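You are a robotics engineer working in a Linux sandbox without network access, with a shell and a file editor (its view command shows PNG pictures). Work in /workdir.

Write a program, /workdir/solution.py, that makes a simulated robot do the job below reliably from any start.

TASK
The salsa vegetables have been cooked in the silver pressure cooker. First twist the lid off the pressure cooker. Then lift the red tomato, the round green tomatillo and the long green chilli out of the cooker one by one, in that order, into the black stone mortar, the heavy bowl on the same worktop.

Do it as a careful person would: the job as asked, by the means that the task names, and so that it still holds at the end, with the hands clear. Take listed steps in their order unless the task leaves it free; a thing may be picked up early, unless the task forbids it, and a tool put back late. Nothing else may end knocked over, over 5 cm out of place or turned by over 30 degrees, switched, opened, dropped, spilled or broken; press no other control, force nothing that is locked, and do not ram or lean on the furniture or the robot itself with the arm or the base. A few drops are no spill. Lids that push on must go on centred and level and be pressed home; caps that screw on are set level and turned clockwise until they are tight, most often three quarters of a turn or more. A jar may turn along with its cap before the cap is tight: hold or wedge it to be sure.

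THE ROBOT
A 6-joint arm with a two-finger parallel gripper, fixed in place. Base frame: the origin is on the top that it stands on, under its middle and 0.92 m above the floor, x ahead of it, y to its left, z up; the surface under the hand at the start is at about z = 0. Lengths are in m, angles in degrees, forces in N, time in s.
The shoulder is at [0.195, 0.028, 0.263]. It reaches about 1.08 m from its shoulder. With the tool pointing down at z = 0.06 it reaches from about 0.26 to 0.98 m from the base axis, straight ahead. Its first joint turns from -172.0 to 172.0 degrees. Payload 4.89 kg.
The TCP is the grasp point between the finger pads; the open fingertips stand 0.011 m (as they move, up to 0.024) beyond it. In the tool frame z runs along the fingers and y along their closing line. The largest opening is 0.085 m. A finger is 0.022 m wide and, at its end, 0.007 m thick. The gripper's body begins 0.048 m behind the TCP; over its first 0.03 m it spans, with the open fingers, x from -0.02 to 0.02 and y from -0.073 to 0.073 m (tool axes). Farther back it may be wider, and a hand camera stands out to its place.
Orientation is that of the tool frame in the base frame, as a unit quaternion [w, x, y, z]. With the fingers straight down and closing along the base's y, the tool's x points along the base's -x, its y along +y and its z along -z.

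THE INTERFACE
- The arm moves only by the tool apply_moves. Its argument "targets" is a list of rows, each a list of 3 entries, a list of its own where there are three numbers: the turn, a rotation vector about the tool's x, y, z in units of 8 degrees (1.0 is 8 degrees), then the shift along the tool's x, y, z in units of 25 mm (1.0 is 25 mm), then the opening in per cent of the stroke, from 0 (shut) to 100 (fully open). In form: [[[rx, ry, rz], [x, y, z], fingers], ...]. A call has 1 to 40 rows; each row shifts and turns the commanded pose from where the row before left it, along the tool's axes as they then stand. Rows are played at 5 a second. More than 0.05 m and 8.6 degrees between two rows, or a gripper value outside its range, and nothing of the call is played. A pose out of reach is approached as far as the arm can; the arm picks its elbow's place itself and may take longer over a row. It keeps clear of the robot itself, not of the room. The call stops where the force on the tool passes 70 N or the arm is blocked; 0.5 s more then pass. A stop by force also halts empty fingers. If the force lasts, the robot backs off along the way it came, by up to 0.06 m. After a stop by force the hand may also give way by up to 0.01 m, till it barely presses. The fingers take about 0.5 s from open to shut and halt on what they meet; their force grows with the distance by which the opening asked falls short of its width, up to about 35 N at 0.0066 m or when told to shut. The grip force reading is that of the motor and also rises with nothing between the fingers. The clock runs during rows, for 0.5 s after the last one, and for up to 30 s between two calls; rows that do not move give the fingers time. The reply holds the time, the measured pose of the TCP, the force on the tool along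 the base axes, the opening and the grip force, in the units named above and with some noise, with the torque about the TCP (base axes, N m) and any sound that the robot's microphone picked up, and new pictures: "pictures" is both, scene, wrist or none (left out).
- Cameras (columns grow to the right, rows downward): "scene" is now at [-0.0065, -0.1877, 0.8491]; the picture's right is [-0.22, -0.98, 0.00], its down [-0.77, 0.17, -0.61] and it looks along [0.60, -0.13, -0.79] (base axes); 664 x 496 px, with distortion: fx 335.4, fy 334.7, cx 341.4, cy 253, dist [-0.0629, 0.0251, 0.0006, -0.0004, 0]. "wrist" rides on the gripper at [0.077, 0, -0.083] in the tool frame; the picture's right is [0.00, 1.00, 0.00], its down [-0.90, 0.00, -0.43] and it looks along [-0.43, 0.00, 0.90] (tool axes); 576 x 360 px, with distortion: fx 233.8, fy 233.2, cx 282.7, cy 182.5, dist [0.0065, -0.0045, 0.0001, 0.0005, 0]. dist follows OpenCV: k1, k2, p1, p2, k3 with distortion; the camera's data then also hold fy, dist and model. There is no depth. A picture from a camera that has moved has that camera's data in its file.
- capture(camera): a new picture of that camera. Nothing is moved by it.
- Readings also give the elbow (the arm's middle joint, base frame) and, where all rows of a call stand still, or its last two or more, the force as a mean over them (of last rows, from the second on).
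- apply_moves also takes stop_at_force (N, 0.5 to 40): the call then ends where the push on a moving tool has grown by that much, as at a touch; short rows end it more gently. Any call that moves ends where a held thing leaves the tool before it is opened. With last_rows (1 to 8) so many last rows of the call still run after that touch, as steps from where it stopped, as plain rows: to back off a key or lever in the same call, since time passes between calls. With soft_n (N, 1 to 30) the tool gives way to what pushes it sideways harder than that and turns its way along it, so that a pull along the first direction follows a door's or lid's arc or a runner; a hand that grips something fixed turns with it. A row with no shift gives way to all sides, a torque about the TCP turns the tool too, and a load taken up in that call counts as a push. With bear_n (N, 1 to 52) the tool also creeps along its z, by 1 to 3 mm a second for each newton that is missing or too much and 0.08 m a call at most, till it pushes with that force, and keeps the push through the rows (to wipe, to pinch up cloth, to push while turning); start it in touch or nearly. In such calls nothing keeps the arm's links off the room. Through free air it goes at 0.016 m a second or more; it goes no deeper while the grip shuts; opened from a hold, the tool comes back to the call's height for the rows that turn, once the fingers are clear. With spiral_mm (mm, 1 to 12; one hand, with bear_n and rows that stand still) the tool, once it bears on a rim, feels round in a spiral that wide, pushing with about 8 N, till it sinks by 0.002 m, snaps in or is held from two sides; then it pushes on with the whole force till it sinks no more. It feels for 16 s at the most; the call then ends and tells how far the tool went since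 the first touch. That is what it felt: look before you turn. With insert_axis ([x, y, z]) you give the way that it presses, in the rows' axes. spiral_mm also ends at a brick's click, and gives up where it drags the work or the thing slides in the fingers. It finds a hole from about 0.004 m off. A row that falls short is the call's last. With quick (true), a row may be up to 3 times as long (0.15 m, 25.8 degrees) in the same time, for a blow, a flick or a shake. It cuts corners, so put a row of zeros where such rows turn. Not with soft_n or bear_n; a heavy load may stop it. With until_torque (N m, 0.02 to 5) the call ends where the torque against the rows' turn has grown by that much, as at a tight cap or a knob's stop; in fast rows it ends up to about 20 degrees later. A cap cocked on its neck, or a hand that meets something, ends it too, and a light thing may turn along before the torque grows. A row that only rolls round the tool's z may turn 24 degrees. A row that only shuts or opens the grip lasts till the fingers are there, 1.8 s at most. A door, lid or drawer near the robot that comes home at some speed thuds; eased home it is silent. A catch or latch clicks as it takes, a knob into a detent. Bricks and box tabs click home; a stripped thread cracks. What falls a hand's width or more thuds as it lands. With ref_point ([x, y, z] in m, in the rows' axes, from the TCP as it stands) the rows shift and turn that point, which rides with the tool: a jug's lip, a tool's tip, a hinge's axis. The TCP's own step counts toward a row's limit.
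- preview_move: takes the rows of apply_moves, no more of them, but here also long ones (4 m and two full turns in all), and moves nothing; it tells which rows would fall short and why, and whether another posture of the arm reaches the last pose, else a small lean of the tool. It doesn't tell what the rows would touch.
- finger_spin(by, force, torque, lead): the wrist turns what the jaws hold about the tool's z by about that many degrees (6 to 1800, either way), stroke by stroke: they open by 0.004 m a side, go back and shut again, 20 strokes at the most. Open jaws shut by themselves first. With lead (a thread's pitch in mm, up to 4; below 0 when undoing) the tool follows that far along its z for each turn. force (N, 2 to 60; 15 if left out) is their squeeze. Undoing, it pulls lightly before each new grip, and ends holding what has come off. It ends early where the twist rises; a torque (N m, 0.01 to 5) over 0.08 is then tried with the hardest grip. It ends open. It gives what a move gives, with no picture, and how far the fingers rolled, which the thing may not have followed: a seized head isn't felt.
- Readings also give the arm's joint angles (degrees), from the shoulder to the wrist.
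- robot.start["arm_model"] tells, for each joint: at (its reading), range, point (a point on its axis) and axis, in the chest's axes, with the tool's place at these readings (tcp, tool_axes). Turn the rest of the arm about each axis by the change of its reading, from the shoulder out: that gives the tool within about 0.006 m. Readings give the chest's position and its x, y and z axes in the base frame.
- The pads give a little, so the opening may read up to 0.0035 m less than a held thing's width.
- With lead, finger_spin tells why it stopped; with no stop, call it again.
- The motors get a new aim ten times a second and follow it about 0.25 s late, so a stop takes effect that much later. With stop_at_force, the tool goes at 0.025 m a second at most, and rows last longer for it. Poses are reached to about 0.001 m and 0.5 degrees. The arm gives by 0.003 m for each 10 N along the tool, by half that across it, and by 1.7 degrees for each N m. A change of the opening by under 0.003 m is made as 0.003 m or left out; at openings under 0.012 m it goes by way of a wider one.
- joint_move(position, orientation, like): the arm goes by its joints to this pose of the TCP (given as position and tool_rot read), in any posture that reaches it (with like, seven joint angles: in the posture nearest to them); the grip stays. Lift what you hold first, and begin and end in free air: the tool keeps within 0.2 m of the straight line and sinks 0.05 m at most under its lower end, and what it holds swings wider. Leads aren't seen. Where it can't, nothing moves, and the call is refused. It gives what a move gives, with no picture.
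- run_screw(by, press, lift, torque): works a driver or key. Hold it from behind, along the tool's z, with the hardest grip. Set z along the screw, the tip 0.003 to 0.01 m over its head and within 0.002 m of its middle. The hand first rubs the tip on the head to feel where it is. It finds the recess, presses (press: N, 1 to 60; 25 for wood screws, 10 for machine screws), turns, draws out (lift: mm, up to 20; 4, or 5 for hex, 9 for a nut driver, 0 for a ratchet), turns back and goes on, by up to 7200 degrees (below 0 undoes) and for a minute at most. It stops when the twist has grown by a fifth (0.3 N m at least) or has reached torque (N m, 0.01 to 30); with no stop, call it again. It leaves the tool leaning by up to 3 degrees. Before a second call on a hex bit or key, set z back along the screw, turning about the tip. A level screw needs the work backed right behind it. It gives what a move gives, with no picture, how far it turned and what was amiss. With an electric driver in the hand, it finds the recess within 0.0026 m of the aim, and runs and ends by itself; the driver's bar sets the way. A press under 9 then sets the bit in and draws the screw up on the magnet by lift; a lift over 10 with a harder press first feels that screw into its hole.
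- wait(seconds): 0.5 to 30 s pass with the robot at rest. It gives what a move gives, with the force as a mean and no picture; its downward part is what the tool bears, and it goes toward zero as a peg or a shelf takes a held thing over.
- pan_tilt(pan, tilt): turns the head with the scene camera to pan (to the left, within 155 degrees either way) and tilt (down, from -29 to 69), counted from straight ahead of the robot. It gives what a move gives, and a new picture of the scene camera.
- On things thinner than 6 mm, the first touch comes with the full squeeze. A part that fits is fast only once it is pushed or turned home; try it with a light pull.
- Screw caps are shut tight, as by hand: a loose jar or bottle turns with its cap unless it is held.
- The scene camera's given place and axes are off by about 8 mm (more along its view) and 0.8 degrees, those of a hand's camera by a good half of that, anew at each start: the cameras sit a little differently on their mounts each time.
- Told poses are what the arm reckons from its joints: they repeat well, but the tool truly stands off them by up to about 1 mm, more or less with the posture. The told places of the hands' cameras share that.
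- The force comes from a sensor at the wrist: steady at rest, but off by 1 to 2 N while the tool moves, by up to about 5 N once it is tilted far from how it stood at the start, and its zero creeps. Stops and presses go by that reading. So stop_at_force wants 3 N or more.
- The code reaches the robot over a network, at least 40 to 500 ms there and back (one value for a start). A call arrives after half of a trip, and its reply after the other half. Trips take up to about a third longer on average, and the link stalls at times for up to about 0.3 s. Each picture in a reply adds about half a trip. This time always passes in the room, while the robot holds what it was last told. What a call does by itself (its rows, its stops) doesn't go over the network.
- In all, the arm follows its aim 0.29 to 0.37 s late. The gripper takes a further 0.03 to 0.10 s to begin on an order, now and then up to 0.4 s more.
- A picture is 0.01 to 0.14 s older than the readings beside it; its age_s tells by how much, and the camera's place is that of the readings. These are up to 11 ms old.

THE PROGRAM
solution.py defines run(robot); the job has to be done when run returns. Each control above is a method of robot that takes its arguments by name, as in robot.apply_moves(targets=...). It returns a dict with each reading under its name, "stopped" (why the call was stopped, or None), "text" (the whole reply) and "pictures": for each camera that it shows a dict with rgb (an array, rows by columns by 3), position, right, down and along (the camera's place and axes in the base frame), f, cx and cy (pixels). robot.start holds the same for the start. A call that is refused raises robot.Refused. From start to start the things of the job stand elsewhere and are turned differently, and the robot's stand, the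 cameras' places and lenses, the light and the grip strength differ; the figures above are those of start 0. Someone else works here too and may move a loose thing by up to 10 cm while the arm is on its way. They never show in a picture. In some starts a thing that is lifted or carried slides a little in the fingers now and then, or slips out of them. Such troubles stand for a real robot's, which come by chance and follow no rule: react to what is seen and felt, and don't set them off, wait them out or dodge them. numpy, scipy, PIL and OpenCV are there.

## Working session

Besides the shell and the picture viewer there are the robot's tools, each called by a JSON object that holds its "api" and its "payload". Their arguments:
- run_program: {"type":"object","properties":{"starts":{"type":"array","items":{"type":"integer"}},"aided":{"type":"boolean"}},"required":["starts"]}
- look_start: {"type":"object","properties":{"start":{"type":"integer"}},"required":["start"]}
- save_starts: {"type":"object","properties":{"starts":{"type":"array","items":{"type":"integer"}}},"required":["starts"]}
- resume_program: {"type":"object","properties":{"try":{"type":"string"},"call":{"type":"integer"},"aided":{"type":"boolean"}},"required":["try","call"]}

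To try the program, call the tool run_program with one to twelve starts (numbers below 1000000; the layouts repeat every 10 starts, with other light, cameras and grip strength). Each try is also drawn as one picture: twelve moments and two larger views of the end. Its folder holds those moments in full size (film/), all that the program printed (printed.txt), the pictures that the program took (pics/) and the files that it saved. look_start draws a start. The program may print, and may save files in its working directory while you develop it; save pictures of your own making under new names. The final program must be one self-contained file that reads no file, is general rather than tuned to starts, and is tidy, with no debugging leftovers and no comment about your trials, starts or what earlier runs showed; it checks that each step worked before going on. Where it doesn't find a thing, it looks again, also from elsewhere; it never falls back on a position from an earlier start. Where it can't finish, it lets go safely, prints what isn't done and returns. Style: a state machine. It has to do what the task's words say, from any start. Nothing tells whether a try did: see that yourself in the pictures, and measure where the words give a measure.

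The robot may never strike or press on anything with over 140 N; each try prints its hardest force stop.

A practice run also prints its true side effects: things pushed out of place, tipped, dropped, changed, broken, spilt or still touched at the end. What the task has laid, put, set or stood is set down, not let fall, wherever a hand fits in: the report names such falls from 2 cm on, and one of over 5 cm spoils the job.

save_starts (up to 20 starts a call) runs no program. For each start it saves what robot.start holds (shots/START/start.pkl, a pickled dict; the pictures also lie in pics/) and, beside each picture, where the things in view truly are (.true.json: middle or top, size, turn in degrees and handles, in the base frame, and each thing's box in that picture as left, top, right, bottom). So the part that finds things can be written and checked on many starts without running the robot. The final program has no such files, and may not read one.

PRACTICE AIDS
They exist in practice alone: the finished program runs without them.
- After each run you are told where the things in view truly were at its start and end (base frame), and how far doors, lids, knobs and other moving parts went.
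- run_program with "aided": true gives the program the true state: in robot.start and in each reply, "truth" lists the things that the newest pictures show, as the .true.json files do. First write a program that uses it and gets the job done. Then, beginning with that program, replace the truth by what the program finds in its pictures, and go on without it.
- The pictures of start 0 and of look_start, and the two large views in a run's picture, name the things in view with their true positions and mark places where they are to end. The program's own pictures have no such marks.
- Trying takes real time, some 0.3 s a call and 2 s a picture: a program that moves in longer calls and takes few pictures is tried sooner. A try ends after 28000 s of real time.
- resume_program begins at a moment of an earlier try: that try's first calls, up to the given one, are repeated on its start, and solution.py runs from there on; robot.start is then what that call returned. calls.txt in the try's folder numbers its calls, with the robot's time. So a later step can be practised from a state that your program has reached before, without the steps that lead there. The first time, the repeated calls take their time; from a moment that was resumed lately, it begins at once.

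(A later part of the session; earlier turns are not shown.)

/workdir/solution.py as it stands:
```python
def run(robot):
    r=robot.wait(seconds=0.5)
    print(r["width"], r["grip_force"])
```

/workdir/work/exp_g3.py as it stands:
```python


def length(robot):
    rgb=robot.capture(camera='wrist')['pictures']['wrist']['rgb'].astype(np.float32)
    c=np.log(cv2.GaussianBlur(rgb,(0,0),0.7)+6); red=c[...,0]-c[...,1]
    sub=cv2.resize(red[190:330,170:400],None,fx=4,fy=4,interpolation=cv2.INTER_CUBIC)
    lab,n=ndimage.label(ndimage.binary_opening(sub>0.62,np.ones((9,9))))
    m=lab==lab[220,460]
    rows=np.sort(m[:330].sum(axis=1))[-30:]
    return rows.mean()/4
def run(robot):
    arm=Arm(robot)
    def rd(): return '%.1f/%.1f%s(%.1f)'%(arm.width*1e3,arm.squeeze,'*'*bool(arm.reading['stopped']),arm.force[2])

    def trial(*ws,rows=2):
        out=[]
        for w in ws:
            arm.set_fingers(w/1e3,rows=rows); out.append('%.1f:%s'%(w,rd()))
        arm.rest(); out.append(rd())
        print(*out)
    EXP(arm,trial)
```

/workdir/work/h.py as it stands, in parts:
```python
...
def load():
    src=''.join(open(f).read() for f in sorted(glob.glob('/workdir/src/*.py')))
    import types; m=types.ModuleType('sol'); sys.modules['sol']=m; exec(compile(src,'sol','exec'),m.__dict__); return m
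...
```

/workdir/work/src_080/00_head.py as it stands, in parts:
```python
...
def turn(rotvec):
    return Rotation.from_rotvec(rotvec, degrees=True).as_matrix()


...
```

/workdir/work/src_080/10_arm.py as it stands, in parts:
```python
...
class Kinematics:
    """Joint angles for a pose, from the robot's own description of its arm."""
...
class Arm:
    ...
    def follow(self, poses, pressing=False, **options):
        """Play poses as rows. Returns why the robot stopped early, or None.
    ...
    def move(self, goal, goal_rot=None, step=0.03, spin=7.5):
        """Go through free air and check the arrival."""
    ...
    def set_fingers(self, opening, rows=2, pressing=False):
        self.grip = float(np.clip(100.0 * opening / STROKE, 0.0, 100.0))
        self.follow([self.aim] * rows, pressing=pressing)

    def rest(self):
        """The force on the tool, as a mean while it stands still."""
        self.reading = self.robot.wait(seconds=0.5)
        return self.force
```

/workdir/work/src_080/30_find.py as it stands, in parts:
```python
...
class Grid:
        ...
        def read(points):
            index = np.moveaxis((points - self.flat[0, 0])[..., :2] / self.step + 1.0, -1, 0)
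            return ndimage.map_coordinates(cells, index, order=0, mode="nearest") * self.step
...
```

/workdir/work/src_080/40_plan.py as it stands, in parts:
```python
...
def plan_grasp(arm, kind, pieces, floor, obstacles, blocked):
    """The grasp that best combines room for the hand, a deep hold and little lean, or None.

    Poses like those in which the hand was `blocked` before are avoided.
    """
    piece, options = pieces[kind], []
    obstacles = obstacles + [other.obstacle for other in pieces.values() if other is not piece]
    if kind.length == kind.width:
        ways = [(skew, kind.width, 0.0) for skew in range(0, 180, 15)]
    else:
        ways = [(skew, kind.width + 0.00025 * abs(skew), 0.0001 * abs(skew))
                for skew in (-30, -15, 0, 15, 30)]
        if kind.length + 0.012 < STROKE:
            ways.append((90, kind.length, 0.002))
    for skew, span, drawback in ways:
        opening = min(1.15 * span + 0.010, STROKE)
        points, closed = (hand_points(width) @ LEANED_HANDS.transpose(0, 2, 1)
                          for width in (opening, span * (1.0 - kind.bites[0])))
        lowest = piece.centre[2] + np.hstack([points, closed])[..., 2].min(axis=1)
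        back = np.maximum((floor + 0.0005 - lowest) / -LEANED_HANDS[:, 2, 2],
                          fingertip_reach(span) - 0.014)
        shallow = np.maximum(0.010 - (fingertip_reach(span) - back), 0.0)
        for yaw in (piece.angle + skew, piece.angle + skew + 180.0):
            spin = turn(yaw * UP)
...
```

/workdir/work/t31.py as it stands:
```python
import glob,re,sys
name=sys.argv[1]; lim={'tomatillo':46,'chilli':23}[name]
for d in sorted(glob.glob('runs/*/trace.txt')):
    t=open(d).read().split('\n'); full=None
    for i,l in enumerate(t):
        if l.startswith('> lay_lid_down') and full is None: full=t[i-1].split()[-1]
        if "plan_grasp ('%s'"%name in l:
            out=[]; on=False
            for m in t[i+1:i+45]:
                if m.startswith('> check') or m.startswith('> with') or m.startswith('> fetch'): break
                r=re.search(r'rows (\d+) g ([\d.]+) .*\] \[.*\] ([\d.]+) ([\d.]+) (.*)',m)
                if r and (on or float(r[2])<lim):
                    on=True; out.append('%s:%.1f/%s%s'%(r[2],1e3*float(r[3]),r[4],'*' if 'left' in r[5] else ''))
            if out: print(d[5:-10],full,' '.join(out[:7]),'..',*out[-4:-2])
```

```bash
cd /workdir; for n in 067 068 069 070 071 072 073 074 075 076 077 078 079; do for d in runs/${n}_*; do echo "== $d"; grep -A14 "^def EXP" $d/solution.py 2>/dev/null | head -16; head -30 $d/printed.txt | cut -c1-200; done; done 2>&1 | head -330
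```

```text
== runs/067_start34
clock: 160.9
position: [0.4876, -0.3669, 0.0595]
tool_rot: [-0.035, 0.921, -0.379, -0.082]
ft_force: [0.1, -1.6, -1.6]
mean force: [0.0, -1.32, -1.64]
moment: [0.24, -0.02, -0.01]
width: 0.065
grip_force: 3.0
joint angles: [-53.7, 34.2, 0.0, 105.4, 129.6, 91.5, 171.1]
elbow: [0.2069, -0.1889, 0.6139]
chest position: [0.0, 0.0001, 0.2629]
chest axes: [[1.0, 0.0, 0.0], [0.0, 1.0, 0.0], [0.0, 0.0, 1.0]]
head pan, tilt: [-3.9, 47.7]
== runs/068_start34
clock: 151.9
position: [0.4876, -0.3673, 0.03]
tool_rot: [-0.035, 0.921, -0.38, -0.083]
ft_force: [0.8, -0.4, -0.8]
mean force: [0.55, -0.71, -0.86]
moment: [0.06, 0.09, 0.04]
width: 0.068
grip_force: 1.8
joint angles: [-53.8, 37.5, 0.0, 105.7, 133.1, 91.5, 171.1]
elbow: [0.2191, -0.2049, 0.5999]
chest position: [0.0, 0.0001, 0.2629]
chest axes: [[1.0, 0.0, 0.0], [0.0, 1.0, 0.0], [0.0, 0.0, 1.0]]
head pan, tilt: [-3.9, 47.7]
== runs/069_start34
clock: 155.5
position: [0.4877, -0.3673, 0.0296]
tool_rot: [-0.035, 0.921, -0.38, -0.082]
ft_force: [0.3, -0.7, -0.3]
mean force: [0.28, -0.84, 0.01]
moment: [0.06, -0.04, 0.04]
width: 0.0673
grip_force: 1.4
joint angles: [-53.8, 37.5, 0.0, 105.8, 133.2, 91.5, 171.1]
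elbow: [0.2191, -0.2049, 0.5999]
chest position: [0.0, 0.0001, 0.2629]
chest axes: [[1.0, 0.0, 0.0], [0.0, 1.0, 0.0], [0.0, 0.0, 1.0]]
head pan, tilt: [-3.9, 47.7]
== runs/070_start34
def EXP(arm,show):
    for w in (67.0,74,66,71.6,63.6,75):
        arm.set_fingers(w/1e3); show(str(w))
        if w==67: print(arm.reading['text'][:500])
{'name': 'plum tomato', 'centre': [0.487, -0.367, 0.029], 'size': [0.072, 0.048, 0.046], 'yaw': 42.0, 'tilt': 0, 'foot_top_z': [0.006, 0.052]}
start 0.0 [0.4875, -0.3673, 0.0298] [0.3, -0.7, -0.1] w 0.0851 g 0.0  None ([-0.4, 0.1, 0.9], [0.487, -0.367, 0.029], 42.0, 0, [0.072, 0.048, 0.046])
67.0 2.3 [0.4876, -0.3674, 0.0301] [0.5, -0.7, -0.8] w 0.068 g 2.4 stopped in row 2: the held thing left th None ([-1.2, -0.6, 1.3], [0.487, -0.366, 0.029], 42.0, 0, [0.072, 0.048, 0.046])
clock: 151.0
position: [0.4876, -0.3674, 0.0301]
tool_rot: [-0.035, 0.921, -0.38, -0.083]
ft_force: [0.5, -0.7, -0.8]
mean force: [0.25, -0.79, 1.46]
moment: [0.1, 0.02, 0.05]
width: 0.068
grip_force: 2.4
joint angles: [-53.8, 37.5, 0.0, 105.7, 133.1, 91.5, 171.1]
elbow: [0.2189, -0.2049, 0.5999]
joints allow a turn about the tool's z of: [0.0, -340.0]
chest position: [0.0, 0.0001, 0.2629]
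chest axes: [[1.0, 0.0, 0.0], [0.0, 1.0, 0.0], [0.0, 0.0, 1.0]]
head pan, tilt: [-3.9, 47.7]
stopped in row
74 2.0 [0.4876, -0.3673, 0.03] [0.7, -1.0, 0.1] w 0.0745 g 0.1  None ([-1.1, -0.5, 1.2], [0.487, -0.366, 0.029], 42.0, 0, [0.072, 0.048, 0.046])
66 2.4 [0.4877, -0.3673, 0.0298] [0.0, -0.5, -0.5] w 0.0673 g 0.8 stopped in row 2: the held thing left th None ([-1.2, -0.4, 1.0], [0.487, -0.366, 0.029], 42.0, 0, [0.072, 0.048, 0.046])
71.6 1.9 [0.4877, -0.3673, 0.0297] [0.1, -0.7, 0.1] w 0.0718 g 0.1  None ([-1.3, -0.4, 0.9], [0.487, -0.366, 0.029], 42.0, 0, [0.072, 0.048, 0.046])
63.6 2.1 [0.4878, -0.3673, 0.0297] [0.8, -1.3, 0.1] w 0.065 g 4.2 stopped in row 2: the held thing left th None ([-2.0, 0.3, 1.1], [0.486, -0.366, 0.029], 42.0, 0, [0.072, 0.048, 0.046])
75 1.9 [0.4878, -0.3672, 0.0296] [0.7, -0.9, -0.1] w 0.0752 g 0.1  None ([-2.0, 0.4, 1.0], [0.486, -0.366, 0.029], 42.0, 0, [0.072, 0.048, 0.046])
== runs/071_start34
def EXP(arm,show):
    p,R=arm.aim
    def test(tag,q,Q,ws=(67.0,)):
        arm.set_fingers(0.082); arm.move(q,Q)
        for w in ws: arm.set_fingers(w/1e3)
        show(tag)
    test('same',p,R)
    test('same',p,R)
    test('steps',p,R,(76.6,73.4,70.2,67.0))
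    test('yaw+4',p,turn(4*UP)@R)
    for dz in (2,4,6,9,-2,-4): test('up%d'%dz,p-dz*1e-3*R[:,2],R)
    for dx in (3,-3,6,-6): test('x%d'%dx,p+dx*1e-3*R[:,0],R)
    test('same',p,R)
    arm.set_fingers(0.082)
{'name': 'plum tomato', 'centre': [0.487, -0.367, 0.029], 'size': [0.072, 0.048, 0.046], 'yaw': 42.0, 'tilt': 0, 'foot_top_z': [0.006, 0.052]}
start 0.0 [0.4875, -0.3673, 0.0298] [0.3, -0.7, -0.1] w 0.0851 g 0.0  None ([-0.4, 0.1, 0.9], [0.487, -0.367, 0.029], 42.0, 0, [0.072, 0.048, 0.046])
same 5.0 [0.4876, -0.3674, 0.03] [0.7, -0.5, 0.2] w 0.068 g 3.0 stopped in row 2: the held thing left th None ([-1.2, -0.6, 1.2], [0.487, -0.366, 0.029], 42.0, 0, [0.072, 0.048, 0.046])
same 5.1 [0.4877, -0.3673, 0.0297] [0.6, -0.6, -1.0] w 0.068 g 1.7 stopped in row 2: the held thing left th None ([-1.3, -0.4, 0.9], [0.487, -0.366, 0.029], 42.0, 0, [0.072, 0.048, 0.046])
steps 9.3 [0.4878, -0.3672, 0.0299] [0.6, -1.1, -0.6] w 0.068 g 0.3 stopped in row 2: the held thing left th None ([-1.2, -0.3, 1.1], [0.487, -0.366, 0.029], 42.0, 0, [0.072, 0.048, 0.046])
yaw+4 5.0 [0.4879, -0.3671, 0.03] [0.7, -1.5, 1.1] w 0.0676 g 1.7  None ([-1.2, -0.2, 1.2], [0.487, -0.366, 0.029], 42.0, 0, [0.072, 0.048, 0.046])
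up2 5.2 [0.4878, -0.3681, 0.0326] [0.5, -1.2, 1.8] w 0.0669 g 5.0  None ([-2.1, -0.2, 4.0], [0.486, -0.366, 0.029], 42.0, 0, [0.072, 0.048, 0.046])
up4 5.3 [0.4883, -0.3682, 0.034] [-0.2, -1.0, 1.2] w 0.0673 g 3.8  None ([-2.2, 0.1, 5.5], [0.486, -0.366, 0.029], 42.0, 0, [0.072, 0.048, 0.046])
up6 5.0 [0.4882, -0.3684, 0.0359] [0.4, -1.0, 0.3] w 0.0699 g 0.2 stopped in row 2: the held thing left th None ([-2.0, -0.1, 7.4], [0.486, -0.366, 0.029], 41.0, 0, [0.072, 0.048, 0.046])
up9 4.8 [0.4883, -0.3685, 0.039] [0.8, -1.3, 1.0] w 0.0676 g 1.6  None ([-1.6, -0.1, 10.4], [0.486, -0.366, 0.029], 41.0, 0, [0.072, 0.048, 0.046])
up-2 5.2 [0.4876, -0.3668, 0.0282] [1.2, -0.9, 1.0] w 0.0669 g 3.8  None ([-1.8, 0.6, -0.5], [0.486, -0.366, 0.029], 41.0, 0, [0.072, 0.048, 0.046])
up-4 5.2 [0.4875, -0.3669, 0.0263] [0.4, -1.2, 1.5] w 0.0669 g 3.3  None ([-2.2, 0.4, -2.4], [0.486, -0.366, 0.029], 41.0, 0, [0.072, 0.048, 0.046])
x3 4.9 [0.4902, -0.3692, 0.0292] [1.2, -0.7, -0.2] w 0.068 g 0.0 stopped in row 2: the held thing left th None ([-5.8, -0.0, 1.3], [0.486, -0.365, 0.029], 41.0, 0, [0.072, 0.048, 0.046])
x-3 5.1 [0.4855, -0.3647, 0.0304] [1.0, -1.1, 0.9] w 0.0676 g 2.1  None ([1.5, 0.6, 1.2], [0.486, -0.366, 0.029], 41.0, 0, [0.072, 0.048, 0.046])
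x6 5.0 [0.4916, -0.3717, 0.029] [0.1, -1.3, 1.8] w 0.0669 g 3.5  None ([-7.9, -0.1, 1.4], [0.486, -0.366, 0.029], 41.0, 0, [0.072, 0.048, 0.046])
x-6 5.1 [0.4833, -0.3632, 0.0317] [0.7, -1.1, 1.3] w 0.0669 g 3.3  None ([4.3, 0.1, 2.0], [0.486, -0.366, 0.029], 41.0, 0, [0.072, 0.048, 0.046])
same 4.9 [0.4877, -0.367, 0.0303] [0.5, -0.2, 1.4] w 0.0669 g 3.3  None ([-2.3, -0.2, 1.7], [0.486, -0.365, 0.029], 41.0, 0, [0.072, 0.048, 0.046])
== runs/072_start34
def EXP(arm,show):
    p,R=arm.aim
    def series(tag,n=6):
        out=['%.1f/%.1f%s'%(arm.width*1e3,arm.squeeze,'*'*bool(arm.reading['stopped']))]
        for i in range(n):
            arm.rest(); out.append('%.1f/%.1f'%(arm.width*1e3,arm.squeeze))
        print(tag,*out,arm.force)
    for w in (71,70,69,68,67):
        arm.set_fingers(0.08); arm.set_fingers(w/1e3); series(str(w))
    arm.set_fingers(0.067); series('again')
    arm.follow(arm.line(p+0.004*UP,step=0.002)); series('up4')
    arm.follow(arm.line(p+0.02*UP,step=0.004)); series('up20'); show('up')
    arm.follow(arm.line(p,step=0.004)); series('down')
    arm.set_fingers(0.082)
{'name': 'plum tomato', 'centre': [0.487, -0.367, 0.029], 'size': [0.072, 0.048, 0.046], 'yaw': 42.0, 'tilt': 0, 'foot_top_z': [0.006, 0.052]}
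start 0.0 [0.4875, -0.3673, 0.0298] [0.3, -0.7, -0.1] w 0.0851 g 0.0  None ([-0.4, 0.1, 0.9], [0.487, -0.367, 0.029], 42.0, 0, [0.072, 0.048, 0.046])
71 71.4/0.0 71.4/0.7 71.4/0.5 71.4/1.3 71.4/0.8 71.4/0.0 71.1/0.3 [ 0.3 -0.7 -0.2]
70 70.7/0.5 70.7/1.2 70.7/1.2 70.7/0.4 70.7/0.7 70.7/1.1 70.7/1.0 [ 0.5 -1.2  0.6]
69 69.2/3.5 69.2/3.3 69.2/3.7 69.2/3.7 69.2/3.7 69.2/3.5 69.2/3.5 [ 0.3 -1.   1.8]
68 69.5/3.7 69.5/4.3 69.5/4.0 69.5/3.5 69.5/3.7 69.5/4.1 69.5/4.0 [-0.1 -0.9  3.1]
67 68.8/4.9 68.8/4.5 68.8/4.8 68.8/4.8 68.8/4.8 68.8/5.5 68.8/4.6 [ 0.6 -1.   2.7]
again 68.8/4.5 68.8/4.7 68.8/5.5 68.8/4.6 68.8/5.1 68.8/5.1 68.8/4.5 [ 0.9 -1.2  2.5]
up4 68.8/4.4 68.8/4.4 68.8/4.0 68.8/4.3 68.8/4.2 68.8/4.1 68.8/4.1 [ 0.9 -0.6 -0.9]
up20 68.8/4.1 68.8/4.7 68.8/4.0 68.8/3.3 68.8/4.7 68.8/4.5 68.8/4.3 [ 1.2 -0.9 -1. ]
up 82.0 [0.4874, -0.3668, 0.0499] [1.2, -0.9, -1.0] w 0.0688 g 4.3  None ([-1.2, 0.4, 2.1], [0.486, -0.366, 0.048], 42.0, 0, [0.072, 0.048, 0.046])
down 68.8/4.9 68.8/5.4 68.8/4.5 68.8/5.1 68.8/4.9 68.8/5.2 68.8/4.7 [ 0.7 -0.8  1.5]
== runs/073_start34
def EXP(arm,show):
    p,R=arm.aim
    def series(tag,n=5):
        out=['%.1f/%.1f%s'%(arm.width*1e3,arm.squeeze,'*'*bool(arm.reading['stopped']))]
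        for i in range(n):
            arm.rest(); out.append('%.1f/%.1f(%.1f)'%(arm.width*1e3,arm.squeeze,arm.force[2]))
        print(tag,*out,arm.force)
    arm.set_fingers(0.067); series('67'); print(arm.reading['stopped'])
    arm.set_fingers(0.067); series('again')
    arm.follow(arm.line(p+0.004*UP,step=0.002)); series('up4')
    arm.follow(arm.line(p+0.02*UP,step=0.004)); series('up20'); show('up')
    arm.follow(arm.line(p,step=0.004)); series('down')
    for a in (80,80,74,74,85,85):
        arm.set_fingers(a/1e3); arm.set_fingers(0.067); series('from%d'%a,2)
    arm.set_fingers(0.082)
{'name': 'plum tomato', 'centre': [0.487, -0.367, 0.029], 'size': [0.072, 0.048, 0.046], 'yaw': 42.0, 'tilt': 0, 'foot_top_z': [0.006, 0.052]}
start 0.0 [0.4875, -0.3673, 0.0298] [0.3, -0.7, -0.1] w 0.0851 g 0.0  None ([-0.4, 0.1, 0.9], [0.487, -0.367, 0.029], 42.0, 0, [0.072, 0.048, 0.046])
67 68.0/2.4* 68.0/2.1(-0.7) 68.0/2.5(-1.0) 68.0/2.0(-0.7) 68.0/2.5(-1.1) 68.0/2.5(-0.6) [ 0.3 -0.6 -0.6]
None
again 68.0/2.5 68.0/1.9(-0.4) 68.0/2.5(-0.7) 68.0/2.3(-0.5) 68.0/1.8(-0.7) 68.0/2.1(-0.7) [ 0.2 -0.5 -0.7]
up4 68.0/1.7 68.0/2.2(-1.3) 68.0/2.9(-1.4) 68.0/1.5(-0.9) 68.0/1.8(-1.2) 68.0/2.4(-0.9) [ 0.6 -0.9 -0.9]
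up20 68.0/2.4 68.0/2.4(-1.4) 68.0/2.8(-1.2) 68.0/2.1(-1.3) 68.0/2.0(-1.0) 68.0/2.3(-1.0) [ 0.7 -0.5 -1. ]
up 32.3 [0.4873, -0.3669, 0.0497] [0.7, -0.5, -1.0] w 0.068 g 2.3  None ([-1.2, 0.3, 2.0], [0.486, -0.366, 0.048], 42.0, 0, [0.072, 0.048, 0.046])
down 68.0/2.4 68.0/3.2(0.8) 68.0/3.0(0.4) 68.0/2.9(0.3) 68.0/2.3(-0.1) 68.0/3.0(0.2) [ 0.7 -1.4  0.2]
from80 67.6/3.5 67.6/3.7(1.8) 67.6/3.6(1.9) [ 0.7 -1.8  1.9]
from80 68.0/2.5 68.0/2.1(1.4) 68.0/2.2(1.8) [ 0.5 -2.   1.8]
from74 68.0/2.7 68.0/3.2(1.3) 68.0/2.7(1.6) [ 0.5 -1.5  1.6]
from74 67.6/1.4* 67.6/2.1(-0.6) 67.6/2.2(-0.4) [ 0.4 -1.3 -0.4]
from85 68.0/0.8* 68.0/1.3(0.3) 68.0/1.2(0.4) [ 0.5 -1.4  0.4]
from85 66.9/4.2 66.9/4.3(2.4) 66.9/3.6(2.2) [ 0.3 -1.3  2.2]
== runs/074_start34
def EXP(arm,trial):
    for w in (70,69,69,68.4,68.4,67.8,67.8,67.8,67.2,67.2,66.6,66.6,66,65.5,65,64.5):
        trial(w)
L0 143.95833333333334
70.0:70.7/0.6(1.2) 70.7/0.8(1.2) L 70.7
69.0:69.5/3.2(1.7) 69.5/3.1(1.3) L 71.6
69.0:69.9/2.2(1.7) 69.9/2.3(1.5) L 71.6
68.4:69.5/3.1(2.3) 69.5/3.1(2.0) L 69.2
68.4:69.5/3.4(1.8) 69.5/2.8(2.1) L 69.7
67.8:68.8/4.6(2.0) 68.8/5.0(1.9) L 70.5
67.8:68.8/0.7*(0.0) 68.8/1.4(0.1) L 69.9
67.8:68.8/0.9*(-0.2) 68.8/1.2(-0.6) L 67.7
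67.2:68.4/2.7(1.6) 68.4/3.0(1.8) L 68.1
67.2:68.4/2.7(1.6) 68.4/3.1(1.5) L 69.0
66.6:68.0/2.8(1.9) 68.0/3.2(1.8) L 66.7
66.6:67.3/4.0(1.4) 67.3/5.1(1.1) L 67.9
66.0:67.3/4.5(1.2) 67.3/4.5(1.2) L 67.1
65.5:67.3/5.1(2.1) 67.3/5.2(2.1) L 68.6
65.0:66.1/9.7(2.8) 66.1/9.6(2.6) L 67.8
64.5:65.7/2.7*(0.1) 66.1/3.4(-0.1) L 65.6
== runs/075_start34
def EXP(arm,trial):
    for w in [67.6]*10+[67]*8+[66.4]*6:
        trial(w+3.2,w)
L0 143.95833333333334
70.8:71.4/0.1(0.3) 67.6:68.8/0.2*(-1.2) 68.8/1.8(-0.3) L 69.6
70.8:71.1/0.2(-0.6) 67.6:68.0/4.0(1.5) 68.0/4.2(1.6) L 69.1
70.8:71.1/0.1(0.0) 67.6:68.0/3.6(3.0) 68.0/3.7(2.6) L 71.3
70.8:71.1/0.2(-0.4) 67.6:68.0/3.6(1.5) 68.0/3.2(1.8) L 70.6
70.8:71.1/0.1(-0.1) 67.6:68.0/3.2(1.5) 68.0/3.4(1.5) L 70.8
70.8:71.1/0.1(0.3) 67.6:68.0/3.6(1.8) 68.0/3.4(2.4) L 68.9
70.8:71.1/0.0(0.2) 67.6:68.4/0.0*(-1.3) 68.8/0.8(-1.2) L 68.0
70.8:71.1/0.0(-0.6) 67.6:70.3/0.0*(-0.3) 68.0/2.0(0.8) L 67.1
70.8:70.7/0.0(-0.3) 67.6:68.4/0.7*(-0.8) 68.8/0.4(-0.7) L 69.9
70.8:71.1/0.1(-0.2) 67.6:68.4/0.2*(-0.2) 68.4/1.2(-0.7) L 68.2
70.2:70.3/0.1(-0.5) 67.0:69.5/0.1*(0.2) 67.6/2.4(1.9) L 67.6
70.2:70.3/0.1(0.2) 67.0:67.6/0.5*(-0.6) 68.0/0.8(-1.2) L 68.1
70.2:70.3/0.0(-0.3) 67.0:68.0/0.8*(-0.1) 68.0/0.9(-0.4) L 66.7
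70.2:69.9/0.1(-0.4) 67.0:67.6/1.6(0.6) 67.6/2.0(0.6) L 65.4
70.2:70.3/0.0(-0.5) 67.0:66.9/3.5(1.1) 66.9/4.0(1.4) L 67.4
70.2:70.3/0.0(-0.5) 67.0:68.0/1.6(-0.4) 68.0/1.6(-0.4) L 68.8
70.2:70.3/0.0(-0.4) 67.0:66.9/3.9(1.7) 66.9/3.2(1.4) L 65.5
70.2:70.3/0.0(-0.5) 67.0:66.9/3.3(1.1) 66.9/3.5(1.1) L 67.2
69.6:70.3/0.1(-0.2) 66.4:67.3/2.1(-0.1) 67.3/2.1(-0.2) L 66.7
69.6:69.9/0.0(-0.6) 66.4:66.9/2.8(1.3) 66.9/3.5(1.2) L 63.7
69.6:70.3/0.0(-0.5) 66.4:67.3/2.5(0.8) 67.3/2.5(1.1) L 67.7
69.6:69.9/0.0(-0.7) 66.4:67.6/1.1*(-0.4) 67.6/0.7(-0.6) L 67.3
69.6:70.3/0.0(-0.3) 66.4:67.3/2.0(1.3) 67.3/2.0(1.3) L 67.1
69.6:69.9/0.0(0.0) 66.4:66.9/3.3(1.5) 66.9/4.2(1.8) L 66.5
== runs/076_start34
def EXP(arm,trial):
    for w in [66.5,66,65.5]+[65]*16:
        trial(w+7,w)
L0 143.95833333333334
73.5:74.5/0.1(0.2) 66.5:68.4/5.4(2.7) 68.4/5.5(2.9) L 72.1
73.0:73.0/0.0(0.3) 66.0:68.4/6.1(1.8) 68.4/6.2(2.1) L 71.0
72.5:72.6/0.1(0.2) 65.5:68.0/6.6(3.0) 68.0/6.6(2.6) L 69.4
72.0:72.6/0.1(0.0) 65.0:67.6/8.7(2.8) 67.6/8.6(2.6) L 69.5
72.0:72.6/0.2(0.4) 65.0:67.6/8.9(2.9) 67.6/9.0(3.4) L 72.7
72.0:72.6/0.1(0.4) 65.0:67.6/9.1(3.1) 67.6/8.6(3.0) L 71.5
72.0:72.6/0.0(0.6) 65.0:67.6/9.1(3.6) 67.6/9.3(3.4) L 70.9
72.0:72.6/0.1(0.0) 65.0:68.0/7.9(2.7) 68.0/7.4(2.6) L 72.1
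72.0:71.8/0.0(0.4) 65.0:67.6/8.7(3.1) 67.6/9.2(3.3) L 71.8
72.0:72.6/0.1(0.4) 65.0:67.6/9.6(3.5) 67.6/9.2(3.5) L 72.0
72.0:72.6/0.1(0.2) 65.0:67.6/8.3(2.5) 67.6/8.0(2.6) L 70.7
72.0:72.6/0.1(-0.2) 65.0:67.6/9.0(2.3) 67.6/9.0(2.8) L 71.6
72.0:72.6/0.1(-0.1) 65.0:67.6/8.5(3.1) 67.6/8.8(2.9) L 71.1
72.0:72.6/0.1(0.0) 65.0:67.6/9.4(2.5) 67.6/9.2(2.9) L 70.4
72.0:72.6/0.2(-0.3) 65.0:66.5/2.5*(0.5) 66.5/3.8(0.6) L 68.3
72.0:72.6/0.0(0.5) 65.0:66.5/1.0*(-0.7) 66.5/2.1(-0.4) L 66.7
72.0:71.8/0.1(0.1) 65.0:66.1/2.6(1.2) 66.1/2.4(1.2) L 66.8
72.0:72.6/0.0(-0.2) 65.0:66.1/2.0*(-0.7) 66.1/2.7(-0.2) L 67.3
72.0:72.6/0.0(-0.1) 65.0:66.1/1.8*(-0.7) 66.1/2.3(0.0) L 65.9
== runs/077_start34
def EXP(arm,trial):
    for w in [67,66,65.5]+[65]*6+[64.4]*14:
        trial(w+7,w) if w<67 else trial(w)
67.0:68.0/2.3*(-1.0) 68.0/1.7(-0.8)
73.0:73.7/0.2(-0.1) 66.0:67.3/4.5(1.2) 67.3/4.6(1.3)
72.5:72.6/0.1(0.0) 65.5:67.3/4.2(1.0) 67.3/4.1(1.4)
72.0:73.0/0.1(0.0) 65.0:66.1/3.1*(-1.2) 66.1/2.6(-0.9)
72.0:73.0/0.0(-0.3) 65.0:65.7/4.0(0.6) 65.7/4.0(0.3)
72.0:72.6/0.1(-0.2) 65.0:66.5/2.7(0.9) 66.5/2.9(0.9)
72.0:71.8/0.0(-0.7) 65.0:66.1/2.9(1.0) 66.1/3.2(0.9)
72.0:71.4/0.1(0.1) 65.0:66.1/2.6(0.5) 66.1/3.1(0.4)
72.0:73.0/0.1(0.0) 65.0:65.7/4.4(1.8) 65.7/3.5(1.8)
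71.4:71.8/0.1(-0.1) 64.4:65.7/2.4*(-0.5) 65.7/2.1(0.1)
71.4:71.1/0.0(0.1) 64.4:65.7/2.2(1.2) 65.7/3.1(1.5)
71.4:71.1/0.0(-0.2) 64.4:65.7/3.5(1.6) 65.7/2.6(1.7)
71.4:71.8/0.1(0.1) 64.4:65.4/4.1(1.9) 65.4/3.6(2.0)
71.4:71.4/0.0(0.5) 64.4:65.7/2.5(1.4) 65.7/2.6(1.5)
71.4:71.1/0.1(0.8) 64.4:65.7/2.6(1.6) 65.7/2.7(1.8)
71.4:71.8/0.2(0.1) 64.4:65.0/4.2(1.6) 65.0/4.2(1.8)
71.4:71.4/0.1(0.3) 64.4:65.7/2.7(1.4) 65.7/2.7(2.0)
71.4:71.1/0.0(0.7) 64.4:65.7/3.0(2.0) 65.7/3.1(1.8)
71.4:71.8/0.0(0.4) 64.4:65.0/4.1(2.3) 65.0/3.9(2.1)
71.4:71.4/0.1(0.4) 64.4:65.7/3.3(1.7) 65.7/2.9(1.7)
71.4:71.1/0.0(0.7) 64.4:65.7/2.9(1.5) 65.7/3.2(2.3)
71.4:71.8/0.0(0.2) 64.4:65.4/3.0(2.0) 65.4/2.8(1.6)
71.4:71.4/0.1(0.2) 64.4:65.7/2.1(1.3) 65.7/2.5(1.8)
== runs/078_start34
0 67.15278688524589 0.0692 4.1 | 0.0688 3.6 | 67.15278688524589 0.0688 3.9
1 67.15278688524589 0.0692 4.3 | 0.0688 3.7 | 67.15278688524589 0.0688 3.4
2 67.15278688524589 0.0692 4.9 | 0.0688 3.9 | 67.15278688524589 0.0688 4.7
3 67.15278688524589 0.0692 4.5 | 0.0688 3.8 | 67.15278688524589 0.0688 3.7
4 67.15278688524589 0.0692 4.7 | 0.0688 3.4 | 67.15278688524589 0.0688 3.9
5 67.15278688524589 0.0692 5.1 | 0.0688 3.5 | 67.15278688524589 0.0688 3.8
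6 67.15278688524589 0.0692 4.2 | 0.0688 3.2 | 67.15278688524589 0.0688 3.5
7 67.15278688524589 0.0692 4.3 | 0.0688 3.9 | 67.15278688524589 0.0688 3.4
== runs/079_start34
0.068 2.3 stopped in row 2: the held thing left the tool; the commanded pose is now the measured one
0.0673 0.4 stopped in row 2: the held thing left the tool; the commanded pose is now the measured one
0 calls 11 65.1 0.0661 4.1 | 0.0661 3.5 | 65.1 0.0661 2.9
1 calls 11 65.1 0.0661 4.4 | 0.0657 3.7 | 65.1 0.0657 3.7
2 calls 5 65.0 0.0661 3.7 | 0.0657 3.8 | 65.0 0.0657 3.5
3 calls 8 65.8 0.0669 2.7 | 0.0669 1.7 | 65.8 0.0669 1.7
4 calls 8 65.0 0.0661 3.2 | 0.0661 3.1 | 65.0 0.0661 2.8
5 calls 11 65.1 0.0657 4.0 | 0.0657 3.5 | 65.1 0.0657 3.6
6 calls 14 65.0 0.0661 3.2 | 0.0661 3.0 | 65.0 0.0661 2.7
7 calls 5 65.0 0.0657 3.4 | 0.0657 3.2 | 65.0 0.0657 3.2
8 calls 8 65.0 0.0657 3.6 | 0.0654 3.4 | 65.0 0.0654 3.6
9 calls 8 65.0 0.0657 4.0 | 0.0654 3.2 | 65.0 0.0654 3.2
```

```bash
cd /workdir; cat > work/mkexp.sh <<'EOF'
#!/bin/bash
# usage: mkexp.sh  (EXP source on stdin)
cd /workdir
cat src/00_head.py src/10_arm.py work/exp_g3.py > solution.py
cat >> solution.py <<'EOT'

import pickle as _pk
_K=Kinematics.__init__
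def _KI(self,start):
    _K(self,start if 'arm_model' in start else _pk.load(open('/workdir/shots/3/start.pkl','rb')))
Kinematics.__init__=_KI
EOT
cat >> solution.py
EOF
chmod +x work/mkexp.sh; grep -n "arm_model" work/*.py | head; ls shots | head -30
work/mkexp.sh <<'EOF'
def EXP(arm,trial):
    for w in (49,48,47.3,46.6,46,45.2):
        trial(w+7,w)
EOF
```

```text
work/sol_dev_025.py:211:        model = start["arm_model"]
work/trace.py:6:    if 'RESUME' in globals(): r.start['arm_model']=_pk.load(open('/workdir/shots/%d/start.pkl'%(int(FROM.split('start')[1])%20),'rb'))['arm_model']
0
1
10
11
12
13
14
15
16
17
18
19
2
3
4
5
6
7
8
9
```

{"api": "resume_program", "payload": {"try": "080_start43", "call": 114, "aided": true}}

```text
start 43: the program ran to its end; ended at 265 s after 18 calls; force stops 0; side effects: plum tomato is still touched; picture: runs/088_start43/film.png
truly, at the start (base frame, m): pressure cooker middle [0.534, -0.491, 0.075], turned 45.0 degrees; lava stone mortar middle [0.796, 0.118, 0.05], turned 139.0 degrees; stone pestle middle [0.629, 0.205, 0.052], turned 45.0 degrees; tortilla press lid middle [0.885, 0.009, 0.143], turned to 112.0 degrees (shut 0.0, open 112.0)
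truly, at the end (base frame, m): pressure cooker middle [0.533, -0.489, 0.075], turned 40.0 degrees; plum tomato middle [0.238, -0.321, 0.023], turned 92.0 degrees; jalapeno chilli middle [0.514, -0.467, 0.019], turned 40.0 degrees
truly, parts that move: tortilla press lid turns from 0 (shut) to 112 (open) degrees: 112 at the start, 112 to 112 on the way, 112 at the end
56.0:56.4/0.0(-0.4) 49.0:49.2/0.0(-0.5) 49.2/0.1(-0.1)
55.0:55.2/0.1(0.0) 48.0:48.5/0.1(-0.1) 48.5/0.0(-0.1)
54.3:54.5/0.1(-0.3) 47.3:47.5/0.9(-0.2) 47.5/0.9(-0.1)
53.6:53.5/0.1(-0.4) 46.6:46.8/1.0(-0.1) 46.8/1.5(0.0)
53.0:52.8/0.1(-0.2) 46.0:46.3/2.4(0.0) 46.3/2.6(0.1)
52.2:52.3/0.2(-0.3) 45.2:45.6/4.7(0.1) 45.6/5.1(0.1)
```

```bash
cd /workdir; work/mkexp.sh <<'EOF'
def EXP(arm,trial):
    for i in range(30):
        trial(52.2,45.2)
        if arm.squeeze<2: break
    for i in range(20):
        if arm.squeeze<2: break
        trial(65.2,45.2)
EOF
```

```text
(no output)
```

{"api": "resume_program", "payload": {"try": "080_start43", "call": 114, "aided": true}}

```text
start 43: the program ran to its end; ended at 247 s after 3 calls; force stops 0; side effects: plum tomato broken; picture: runs/089_start43/film.png
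truly, at the start (base frame, m): pressure cooker middle [0.534, -0.491, 0.075], turned 45.0 degrees; lava stone mortar middle [0.796, 0.118, 0.05], turned 139.0 degrees; stone pestle middle [0.629, 0.205, 0.052], turned 45.0 degrees; tortilla press lid middle [0.885, 0.009, 0.143], turned to 112.0 degrees (shut 0.0, open 112.0)
truly, at the end (base frame, m): pressure cooker middle [0.533, -0.489, 0.075], turned 40.0 degrees; plum tomato middle [0.238, -0.322, 0.023], turned 91.0 degrees; jalapeno chilli middle [0.514, -0.467, 0.019], turned 40.0 degrees
truly, parts that move: tortilla press lid turns from 0 (shut) to 112 (open) degrees: 112 at the start, 112 to 112 on the way, 112 at the end
52.2:52.3/0.0(-0.4) 45.2:45.6/0.0*(-0.2) 45.6/0.1(0.0)
```

```bash
cd /workdir; work/mkexp.sh <<'EOF'
def EXP(arm,trial):
    p,R=arm.aim
    for w in (49,48,47.3,46.6,46,45.2): trial(w+7,w)
    def many(tag,n,f,start=52.2):
        print(tag)
        for i in range(n):
            if arm.squeeze<2: return
            arm.set_fingers(0.062); arm.move(*f(i)); trial(start,45.2)
    many('centred',12,lambda i:(p,R))
    many('centred far',8,lambda i:(p,R),65)
    many('offset',8,lambda i:(p+0.002*(i%2)*R[:,1],R))
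    many('skew',8,lambda i:(p,turn(7*((i+1)%2)*UP)@R))
EOF
```

```text
(no output)
```

{"api": "resume_program", "payload": {"try": "080_start43", "call": 114, "aided": true}}

```text
start 43: the program ran to its end; ended at 309 s after 53 calls; force stops 0; side effects: none; picture: runs/090_start43/film.png
truly, at the start (base frame, m): pressure cooker middle [0.534, -0.491, 0.075], turned 45.0 degrees; lava stone mortar middle [0.796, 0.118, 0.05], turned 139.0 degrees; stone pestle middle [0.629, 0.205, 0.052], turned 45.0 degrees; tortilla press lid middle [0.885, 0.009, 0.143], turned to 112.0 degrees (shut 0.0, open 112.0)
truly, at the end (base frame, m): pressure cooker middle [0.533, -0.489, 0.075], turned 40.0 degrees; plum tomato middle [0.238, -0.321, 0.023], turned 93.0 degrees; jalapeno chilli middle [0.514, -0.467, 0.019], turned 40.0 degrees
truly, parts that move: tortilla press lid turns from 0 (shut) to 112 (open) degrees: 112 at the start, 112 to 112 on the way, 112 at the end
56.0:56.4/0.0(-0.4) 49.0:49.2/0.0(-0.5) 49.2/0.1(-0.1)
55.0:55.2/0.1(0.0) 48.0:48.5/0.1(-0.1) 48.5/0.0(-0.1)
54.3:54.5/0.1(-0.3) 47.3:47.5/0.9(-0.2) 47.5/0.9(-0.1)
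53.6:53.5/0.1(-0.4) 46.6:46.8/1.0(-0.1) 46.8/1.5(0.0)
53.0:52.8/0.1(-0.2) 46.0:46.3/2.4(0.0) 46.3/2.6(0.1)
52.2:52.3/0.2(-0.3) 45.2:45.6/4.7(0.1) 45.6/5.1(0.1)
centred
52.2:52.1/0.1(-0.1) 45.2:46.1/2.7(0.4) 46.1/3.6(0.2)
52.2:52.8/0.1(-0.3) 45.2:45.6/4.5(1.0) 45.6/4.9(0.8)
52.2:52.1/0.1(-0.3) 45.2:46.1/2.8(0.3) 46.1/2.9(0.4)
52.2:52.8/0.1(-0.4) 45.2:46.1/3.1(0.0) 46.1/3.6(-0.3)
52.2:52.8/0.0(-0.3) 45.2:45.6/5.1(2.2) 45.6/4.6(2.2)
52.2:52.1/0.1(-0.6) 45.2:46.1/2.2(0.3) 46.1/3.0(0.3)
52.2:52.8/0.0(-0.3) 45.2:45.1/0.1*(-0.2) 45.1/0.0(-0.4)
centred far
offset
skew
```

```bash
cd /workdir; grep -h "left the" runs/*/trace.txt | grep -o "rows [0-9]* g.*stopped in row [0-9]*" | sed 's/g .*stopped/stopped/' | sort | uniq -c | sort -rn | head -12; work/mkexp.sh <<'EOF'
def EXP(arm,trial):
    p,R=arm.aim
    for w in (49,48,47.3,46.6,46,45.2): trial(w+7,w)
    for i in range(45):
        arm.set_fingers(0.0522); t=arm.reading['clock']; arm.set_fingers(0.0452,rows=1)
        a='%.2f %.1f/%.1f %s'%(arm.reading['clock']-t,arm.width*1e3,arm.squeeze,arm.reading['stopped']); arm.rest()
        print(a,'%.1f/%.1f'%(arm.width*1e3,arm.squeeze))
        if arm.squeeze<1.5: break
EOF
```

```text
     23 rows 2 stopped in row 2
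     19 rows 6 stopped in row 6
     11 rows 6 stopped in row 5
      2 rows 4 stopped in row 4
      1 rows 5 stopped in row 5
      1 rows 40 stopped in row 7
      1 rows 32 stopped in row 17
      1 rows 22 stopped in row 7
      1 rows 21 stopped in row 16
      1 rows 15 stopped in row 15
      1 rows 14 stopped in row 5
      1 rows 10 stopped in row 9
```

{"api": "resume_program", "payload": {"try": "080_start43", "call": 114, "aided": true}}

```text
start 43: the program ran to its end; ended at 298 s after 45 calls; force stops 0; side effects: plum tomato is still touched; picture: runs/091_start43/film.png
truly, at the start (base frame, m): pressure cooker middle [0.534, -0.491, 0.075], turned 45.0 degrees; lava stone mortar middle [0.796, 0.118, 0.05], turned 139.0 degrees; stone pestle middle [0.629, 0.205, 0.052], turned 45.0 degrees; tortilla press lid middle [0.885, 0.009, 0.143], turned to 112.0 degrees (shut 0.0, open 112.0)
truly, at the end (base frame, m): pressure cooker middle [0.533, -0.489, 0.075], turned 40.0 degrees; plum tomato middle [0.238, -0.321, 0.023], turned 93.0 degrees; jalapeno chilli middle [0.514, -0.467, 0.019], turned 40.0 degrees
truly, parts that move: tortilla press lid turns from 0 (shut) to 112 (open) degrees: 112 at the start, 112 to 112 on the way, 112 at the end
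56.0:56.4/0.0(-0.4) 49.0:49.2/0.0(-0.5) 49.2/0.1(-0.1)
55.0:55.2/0.1(0.0) 48.0:48.5/0.1(-0.1) 48.5/0.0(-0.1)
54.3:54.5/0.1(-0.3) 47.3:47.5/0.9(-0.2) 47.5/0.9(-0.1)
53.6:53.5/0.1(-0.4) 46.6:46.8/1.0(-0.1) 46.8/1.5(0.0)
53.0:52.8/0.1(-0.2) 46.0:46.3/2.4(0.0) 46.3/2.6(0.1)
52.2:52.3/0.2(-0.3) 45.2:45.6/4.7(0.1) 45.6/5.1(0.1)
1.10 46.1/3.1 None 46.1/3.6
1.30 45.6/5.1 None 45.6/5.0
1.10 46.1/2.6 None 46.1/2.6
1.20 46.1/2.9 None 46.1/3.5
1.40 45.6/5.1 None 45.6/4.5
1.10 46.1/3.2 None 46.1/3.1
1.30 45.1/4.7 None 45.1/5.0
1.10 46.1/3.8 None 46.1/3.1
1.40 47.3/0.1 stopped in row 1: the held thing left the tool; the commanded pose is now the measured one 44.4/0.2
```

```bash
cd /workdir; work/mkexp.sh <<'EOF'
def EXP(arm,trial):
    p,R=arm.aim
    for w in (49,48,47.3,46.6,46,45.2): trial(w+7,w)
    for i in range(60):
        arm.grip=52.2/0.85; arm.follow([(p,R)]*2); t=arm.reading['clock']; arm.grip=45.2/0.85; arm.follow([(p+0.0004*k*UP,R) for k in (1,2,3)])
        a='%.2f %.1f/%.1f %s'%(arm.reading['clock']-t,arm.width*1e3,arm.squeeze,arm.reading['stopped']); arm.rest()
        print(a,'%.1f/%.1f'%(arm.width*1e3,arm.squeeze))
        if arm.squeeze<1.0: break
EOF
```

```text
(no output)
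```

{"api": "resume_program", "payload": {"try": "080_start43", "call": 114, "aided": true}}

```text
start 43: the program ran to its end; ended at 273 s after 24 calls; force stops 0; side effects: plum tomato broken; picture: runs/092_start43/film.png
truly, at the start (base frame, m): pressure cooker middle [0.534, -0.491, 0.075], turned 45.0 degrees; lava stone mortar middle [0.796, 0.118, 0.05], turned 139.0 degrees; stone pestle middle [0.629, 0.205, 0.052], turned 45.0 degrees; tortilla press lid middle [0.885, 0.009, 0.143], turned to 112.0 degrees (shut 0.0, open 112.0)
truly, at the end (base frame, m): pressure cooker middle [0.533, -0.489, 0.075], turned 40.0 degrees; plum tomato middle [0.238, -0.321, 0.023], turned 93.0 degrees; jalapeno chilli middle [0.514, -0.467, 0.019], turned 40.0 degrees
truly, parts that move: tortilla press lid turns from 0 (shut) to 112 (open) degrees: 112 at the start, 112 to 112 on the way, 112 at the end
56.0:56.4/0.0(-0.4) 49.0:49.2/0.0(-0.5) 49.2/0.1(-0.2)
55.0:55.2/0.1(-0.3) 48.0:48.5/0.1(0.0) 48.5/0.0(-0.5)
54.3:54.5/0.1(-0.4) 47.3:47.5/0.9(-0.1) 47.5/0.9(-0.2)
53.6:53.5/0.1(-0.1) 46.6:46.8/1.0(0.0) 46.8/1.5(0.1)
53.0:52.8/0.1(-0.3) 46.0:46.3/2.4(-0.1) 46.3/2.6(0.1)
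52.2:52.3/0.2(-0.6) 45.2:45.6/4.6(0.7) 45.6/5.1(0.8)
1.50 46.1/3.0 None 46.1/2.9
1.50 45.1/0.1 stopped in row 3: the held thing left the tool; the commanded pose is now the measured one 45.1/0.2
```

```bash
cd /workdir; work/mkexp.sh <<'EOF'
def EXP(arm,trial):
    p,R=arm.aim
    arm.move(p+0.08*UP)
    out=[]
    for i in range(70):
        for w in (52.2,45.2):
            t=arm.reading['clock']; arm.set_fingers(w/1e3,rows=1)
            out.append('%.1f:%.1f/%.1f'%(arm.reading['clock']-t,arm.width*1e3-w,arm.squeeze))
    print('open ',*out[::2]); print('close',*out[1::2])
EOF
```

```text
(no output)
```

{"api": "resume_program", "payload": {"try": "080_start43", "call": 114, "aided": true}}

```text
start 43: the program ran to its end; ended at 400 s after 141 calls; force stops 0; side effects: none; picture: runs/093_start43/film.png
truly, at the start (base frame, m): pressure cooker middle [0.534, -0.491, 0.075], turned 45.0 degrees; lava stone mortar middle [0.796, 0.118, 0.05], turned 139.0 degrees; stone pestle middle [0.629, 0.205, 0.052], turned 45.0 degrees; tortilla press lid middle [0.885, 0.009, 0.143], turned to 112.0 degrees (shut 0.0, open 112.0)
truly, at the end (base frame, m): pressure cooker middle [0.533, -0.489, 0.075], turned 40.0 degrees; plum tomato middle [0.238, -0.322, 0.023], turned 91.0 degrees; lava stone mortar middle [0.796, 0.118, 0.05], turned 139.0 degrees; jalapeno chilli middle [0.514, -0.467, 0.019], turned 40.0 degrees; pressure cooker lid middle [0.606, -0.163, 0.028], turned 80.0 degrees
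truly, parts that move: tortilla press lid turns from 0 (shut) to 112 (open) degrees: 112 at the start, 112 to 112 on the way, 112 at the end
open  1.3:0.1/0.0 1.0:0.1/0.1 1.1:0.1/0.1 1.1:0.1/0.0 1.4:0.1/0.0 1.2:0.1/0.1 1.1:0.1/0.0 1.1:0.1/0.0 1.2:0.1/0.0 1.1:0.1/0.1 1.1:0.1/0.0 1.1:0.1/0.0 1.2:0.1/0.1 1.1:0.1/0.1 1.1:0.1/0.1 1.2:0.1/0.0 1.2:0.1/0.1 1.1:0.1/0.0 1.1:0.1/0.0 1.2:0.1/0.1 1.1:0.1/0.0 1.1:0.1/0.0 0.9:0.1/0.0 1.0:0.1/0.0 1.1:0.1/0.1 1.1:0.1/0.0 1.0:0.1/0.1 1.2:0.1/0.0 1.1:0.1/0.0 0.9:0.1/0.0 1.2:0.1/0.1 1.1:0.1/0.1 1.1:0.1/0.1 1.2:0.1/0.1 1.2:0.1/0.0 1.1:0.1/0.2 1.1:0.1/0.2 1.2:0.1/0.2 1.1:0.1/0.0 1.1:0.1/0.0 1.1:0.1/0.1 1.2:0.1/0.1 1.1:0.1/0.0 1.1:0.1/0.1 1.2:0.1/0.1 1.2:0.1/0.0 1.1:0.1/0.1 1.1:0.1/0.1 1.2:0.1/0.2 1.2:0.1/0.1 1.1:0.1/0.0 0.9:0.1/0.1 1.2:0.1/0.0 1.1:0.1/0.1 1.1:0.1/0.1 1.2:0.1/0.0 1.2:0.1/0.1 1.1:0.1/0.1 1.1:0.1/0.0 1.2:0.1/0.1 1.1:0.1/0.0 1.1:0.1/0.2 1.2:0.1/0.0 1.2:0.1/0.0 1.1:0.1/0.1 1.1:0.1/0.0 1.2:0.1/0.1 1.2:0.1/0.1 1.1:0.1/0.1 1.1:0.1/0.1
close 1.1:-0.1/0.2 1.1:-0.1/0.0 1.2:-0.1/0.1 1.1:-0.1/0.1 1.1:-0.1/0.0 1.1:-0.1/0.0 1.2:-0.1/0.1 1.1:-0.1/0.0 1.1:-0.1/0.0 1.0:-0.1/0.1 1.2:-0.1/0.1 1.1:-0.1/0.1 1.1:-0.1/0.1 1.2:-0.1/0.1 1.1:-0.1/0.0 1.1:-0.1/0.0 1.1:-0.1/0.1 1.0:-0.1/0.2 1.1:-0.1/0.1 1.1:-0.1/0.2 1.4:-0.1/0.1 1.2:-0.1/0.0 1.1:-0.1/0.1 0.9:-0.1/0.2 1.2:-0.1/0.2 1.1:-0.1/0.0 1.1:-0.1/0.1 1.1:-0.1/0.0 1.2:-0.1/0.0 1.1:-0.1/0.1 1.1:-0.1/0.1 1.2:-0.1/0.0 1.1:-0.1/0.1 1.1:-0.1/0.0 0.9:-0.1/0.0 1.2:-0.1/0.1 1.1:-0.1/0.0 1.1:-0.1/0.0 1.0:-0.1/0.1 1.2:-0.1/0.0 1.1:-0.1/0.0 0.9:-0.1/0.1 1.0:-0.1/0.1 1.1:-0.1/0.0 1.1:-0.1/0.1 1.1:-0.1/0.0 1.0:-0.1/0.0 1.1:-0.1/0.1 1.1:-0.1/0.0 0.9:-0.1/0.1 1.2:-0.1/0.0 1.1:-0.1/0.1 1.1:-0.1/0.1 1.2:-0.1/0.0 1.1:-0.1/0.2 1.1:-0.1/0.1 0.9:-0.1/0.1 1.2:-0.1/0.0 1.1:-0.1/0.1 1.1:-0.1/0.1 1.0:-0.1/0.0 1.1:-0.1/0.0 1.1:-0.1/0.2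 0.9:-0.1/0.1 1.0:-0.1/0.1 1.1:-0.1/0.1 1.1:-0.1/0.0 0.9:-0.1/0.1 1.2:-0.1/0.1 1.1:-0.1/0.0
```

```bash
cd /workdir; python3 - <<'EOF'
p='src/40_plan.py'; s=open(p).read()
old=s[s.index("    if kind.length == kind.width:\n        ways"):s.index("    for skew, span, drawback in ways:")]
new='''    if kind.length == kind.width:
        ways = [(skew, kind.width, 0.0) for skew in range(0, 180, 15)]
    elif kind.length + 0.012 < STROKE:
        # Its ends give more softly than its sides, so the sides are the last resort.
        ways = [(90, kind.length, 0.002), (0, kind.width, 0.012)]
    else:
        ways = [(skew, kind.width + 0.00025 * abs(skew), 0.0001 * abs(skew))
                for skew in (-30, -15, 0, 15, 30)]
'''
open(p,'w').write(s.replace(old,new))
EOF
python3 work/t31.py tomatillo | cut -c1-150 | grep -c . ; python3 work/t31.py tomatillo | grep '\*' | cut -c1-170; echo; python3 work/t31.py chilli | grep '\*' | cut -c1-170; ./mk.sh; cat mk.sh
```

```text
45
048_start20 33.3 41.8:43.2/2.6* 41.8:43.2/2.5 41.8:43.2/1.8 41.8:42.8/1.6 41.8:41.6/0.0* 38.6:38.8/0.1 35.4:35.6/0.0 .. 41.8:42.8/1.6 41.8:41.6/0.0*
058_start8 None 41.6:42.9/2.0* 48.6:48.4/0.1 40.6:42.5/3.9 47.6:47.6/0.1 39.6:42.5/4.8 46.6:46.4/0.0 38.6:41.7/7.4 .. 38.6:40.6/4.1 38.6:40.6/4.3

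064_start8 None 20.7:21.8/2.3 27.7:28.1/0.1 19.7:21.8/4.6 26.7:26.5/0.0 18.7:21.5/8.0 18.7:21.5/8.0 18.7:21.5/7.4 .. 18.7:21.5/7.3 18.7:18.3/0.0*
#!/bin/sh
cd /workdir
if [ "$1" = final ]; then cat src/*.py > solution.py; else cat src/*.py work/dev.py work/trace.py > solution.py; fi
python -m py_compile solution.py && rm -rf __pycache__
```

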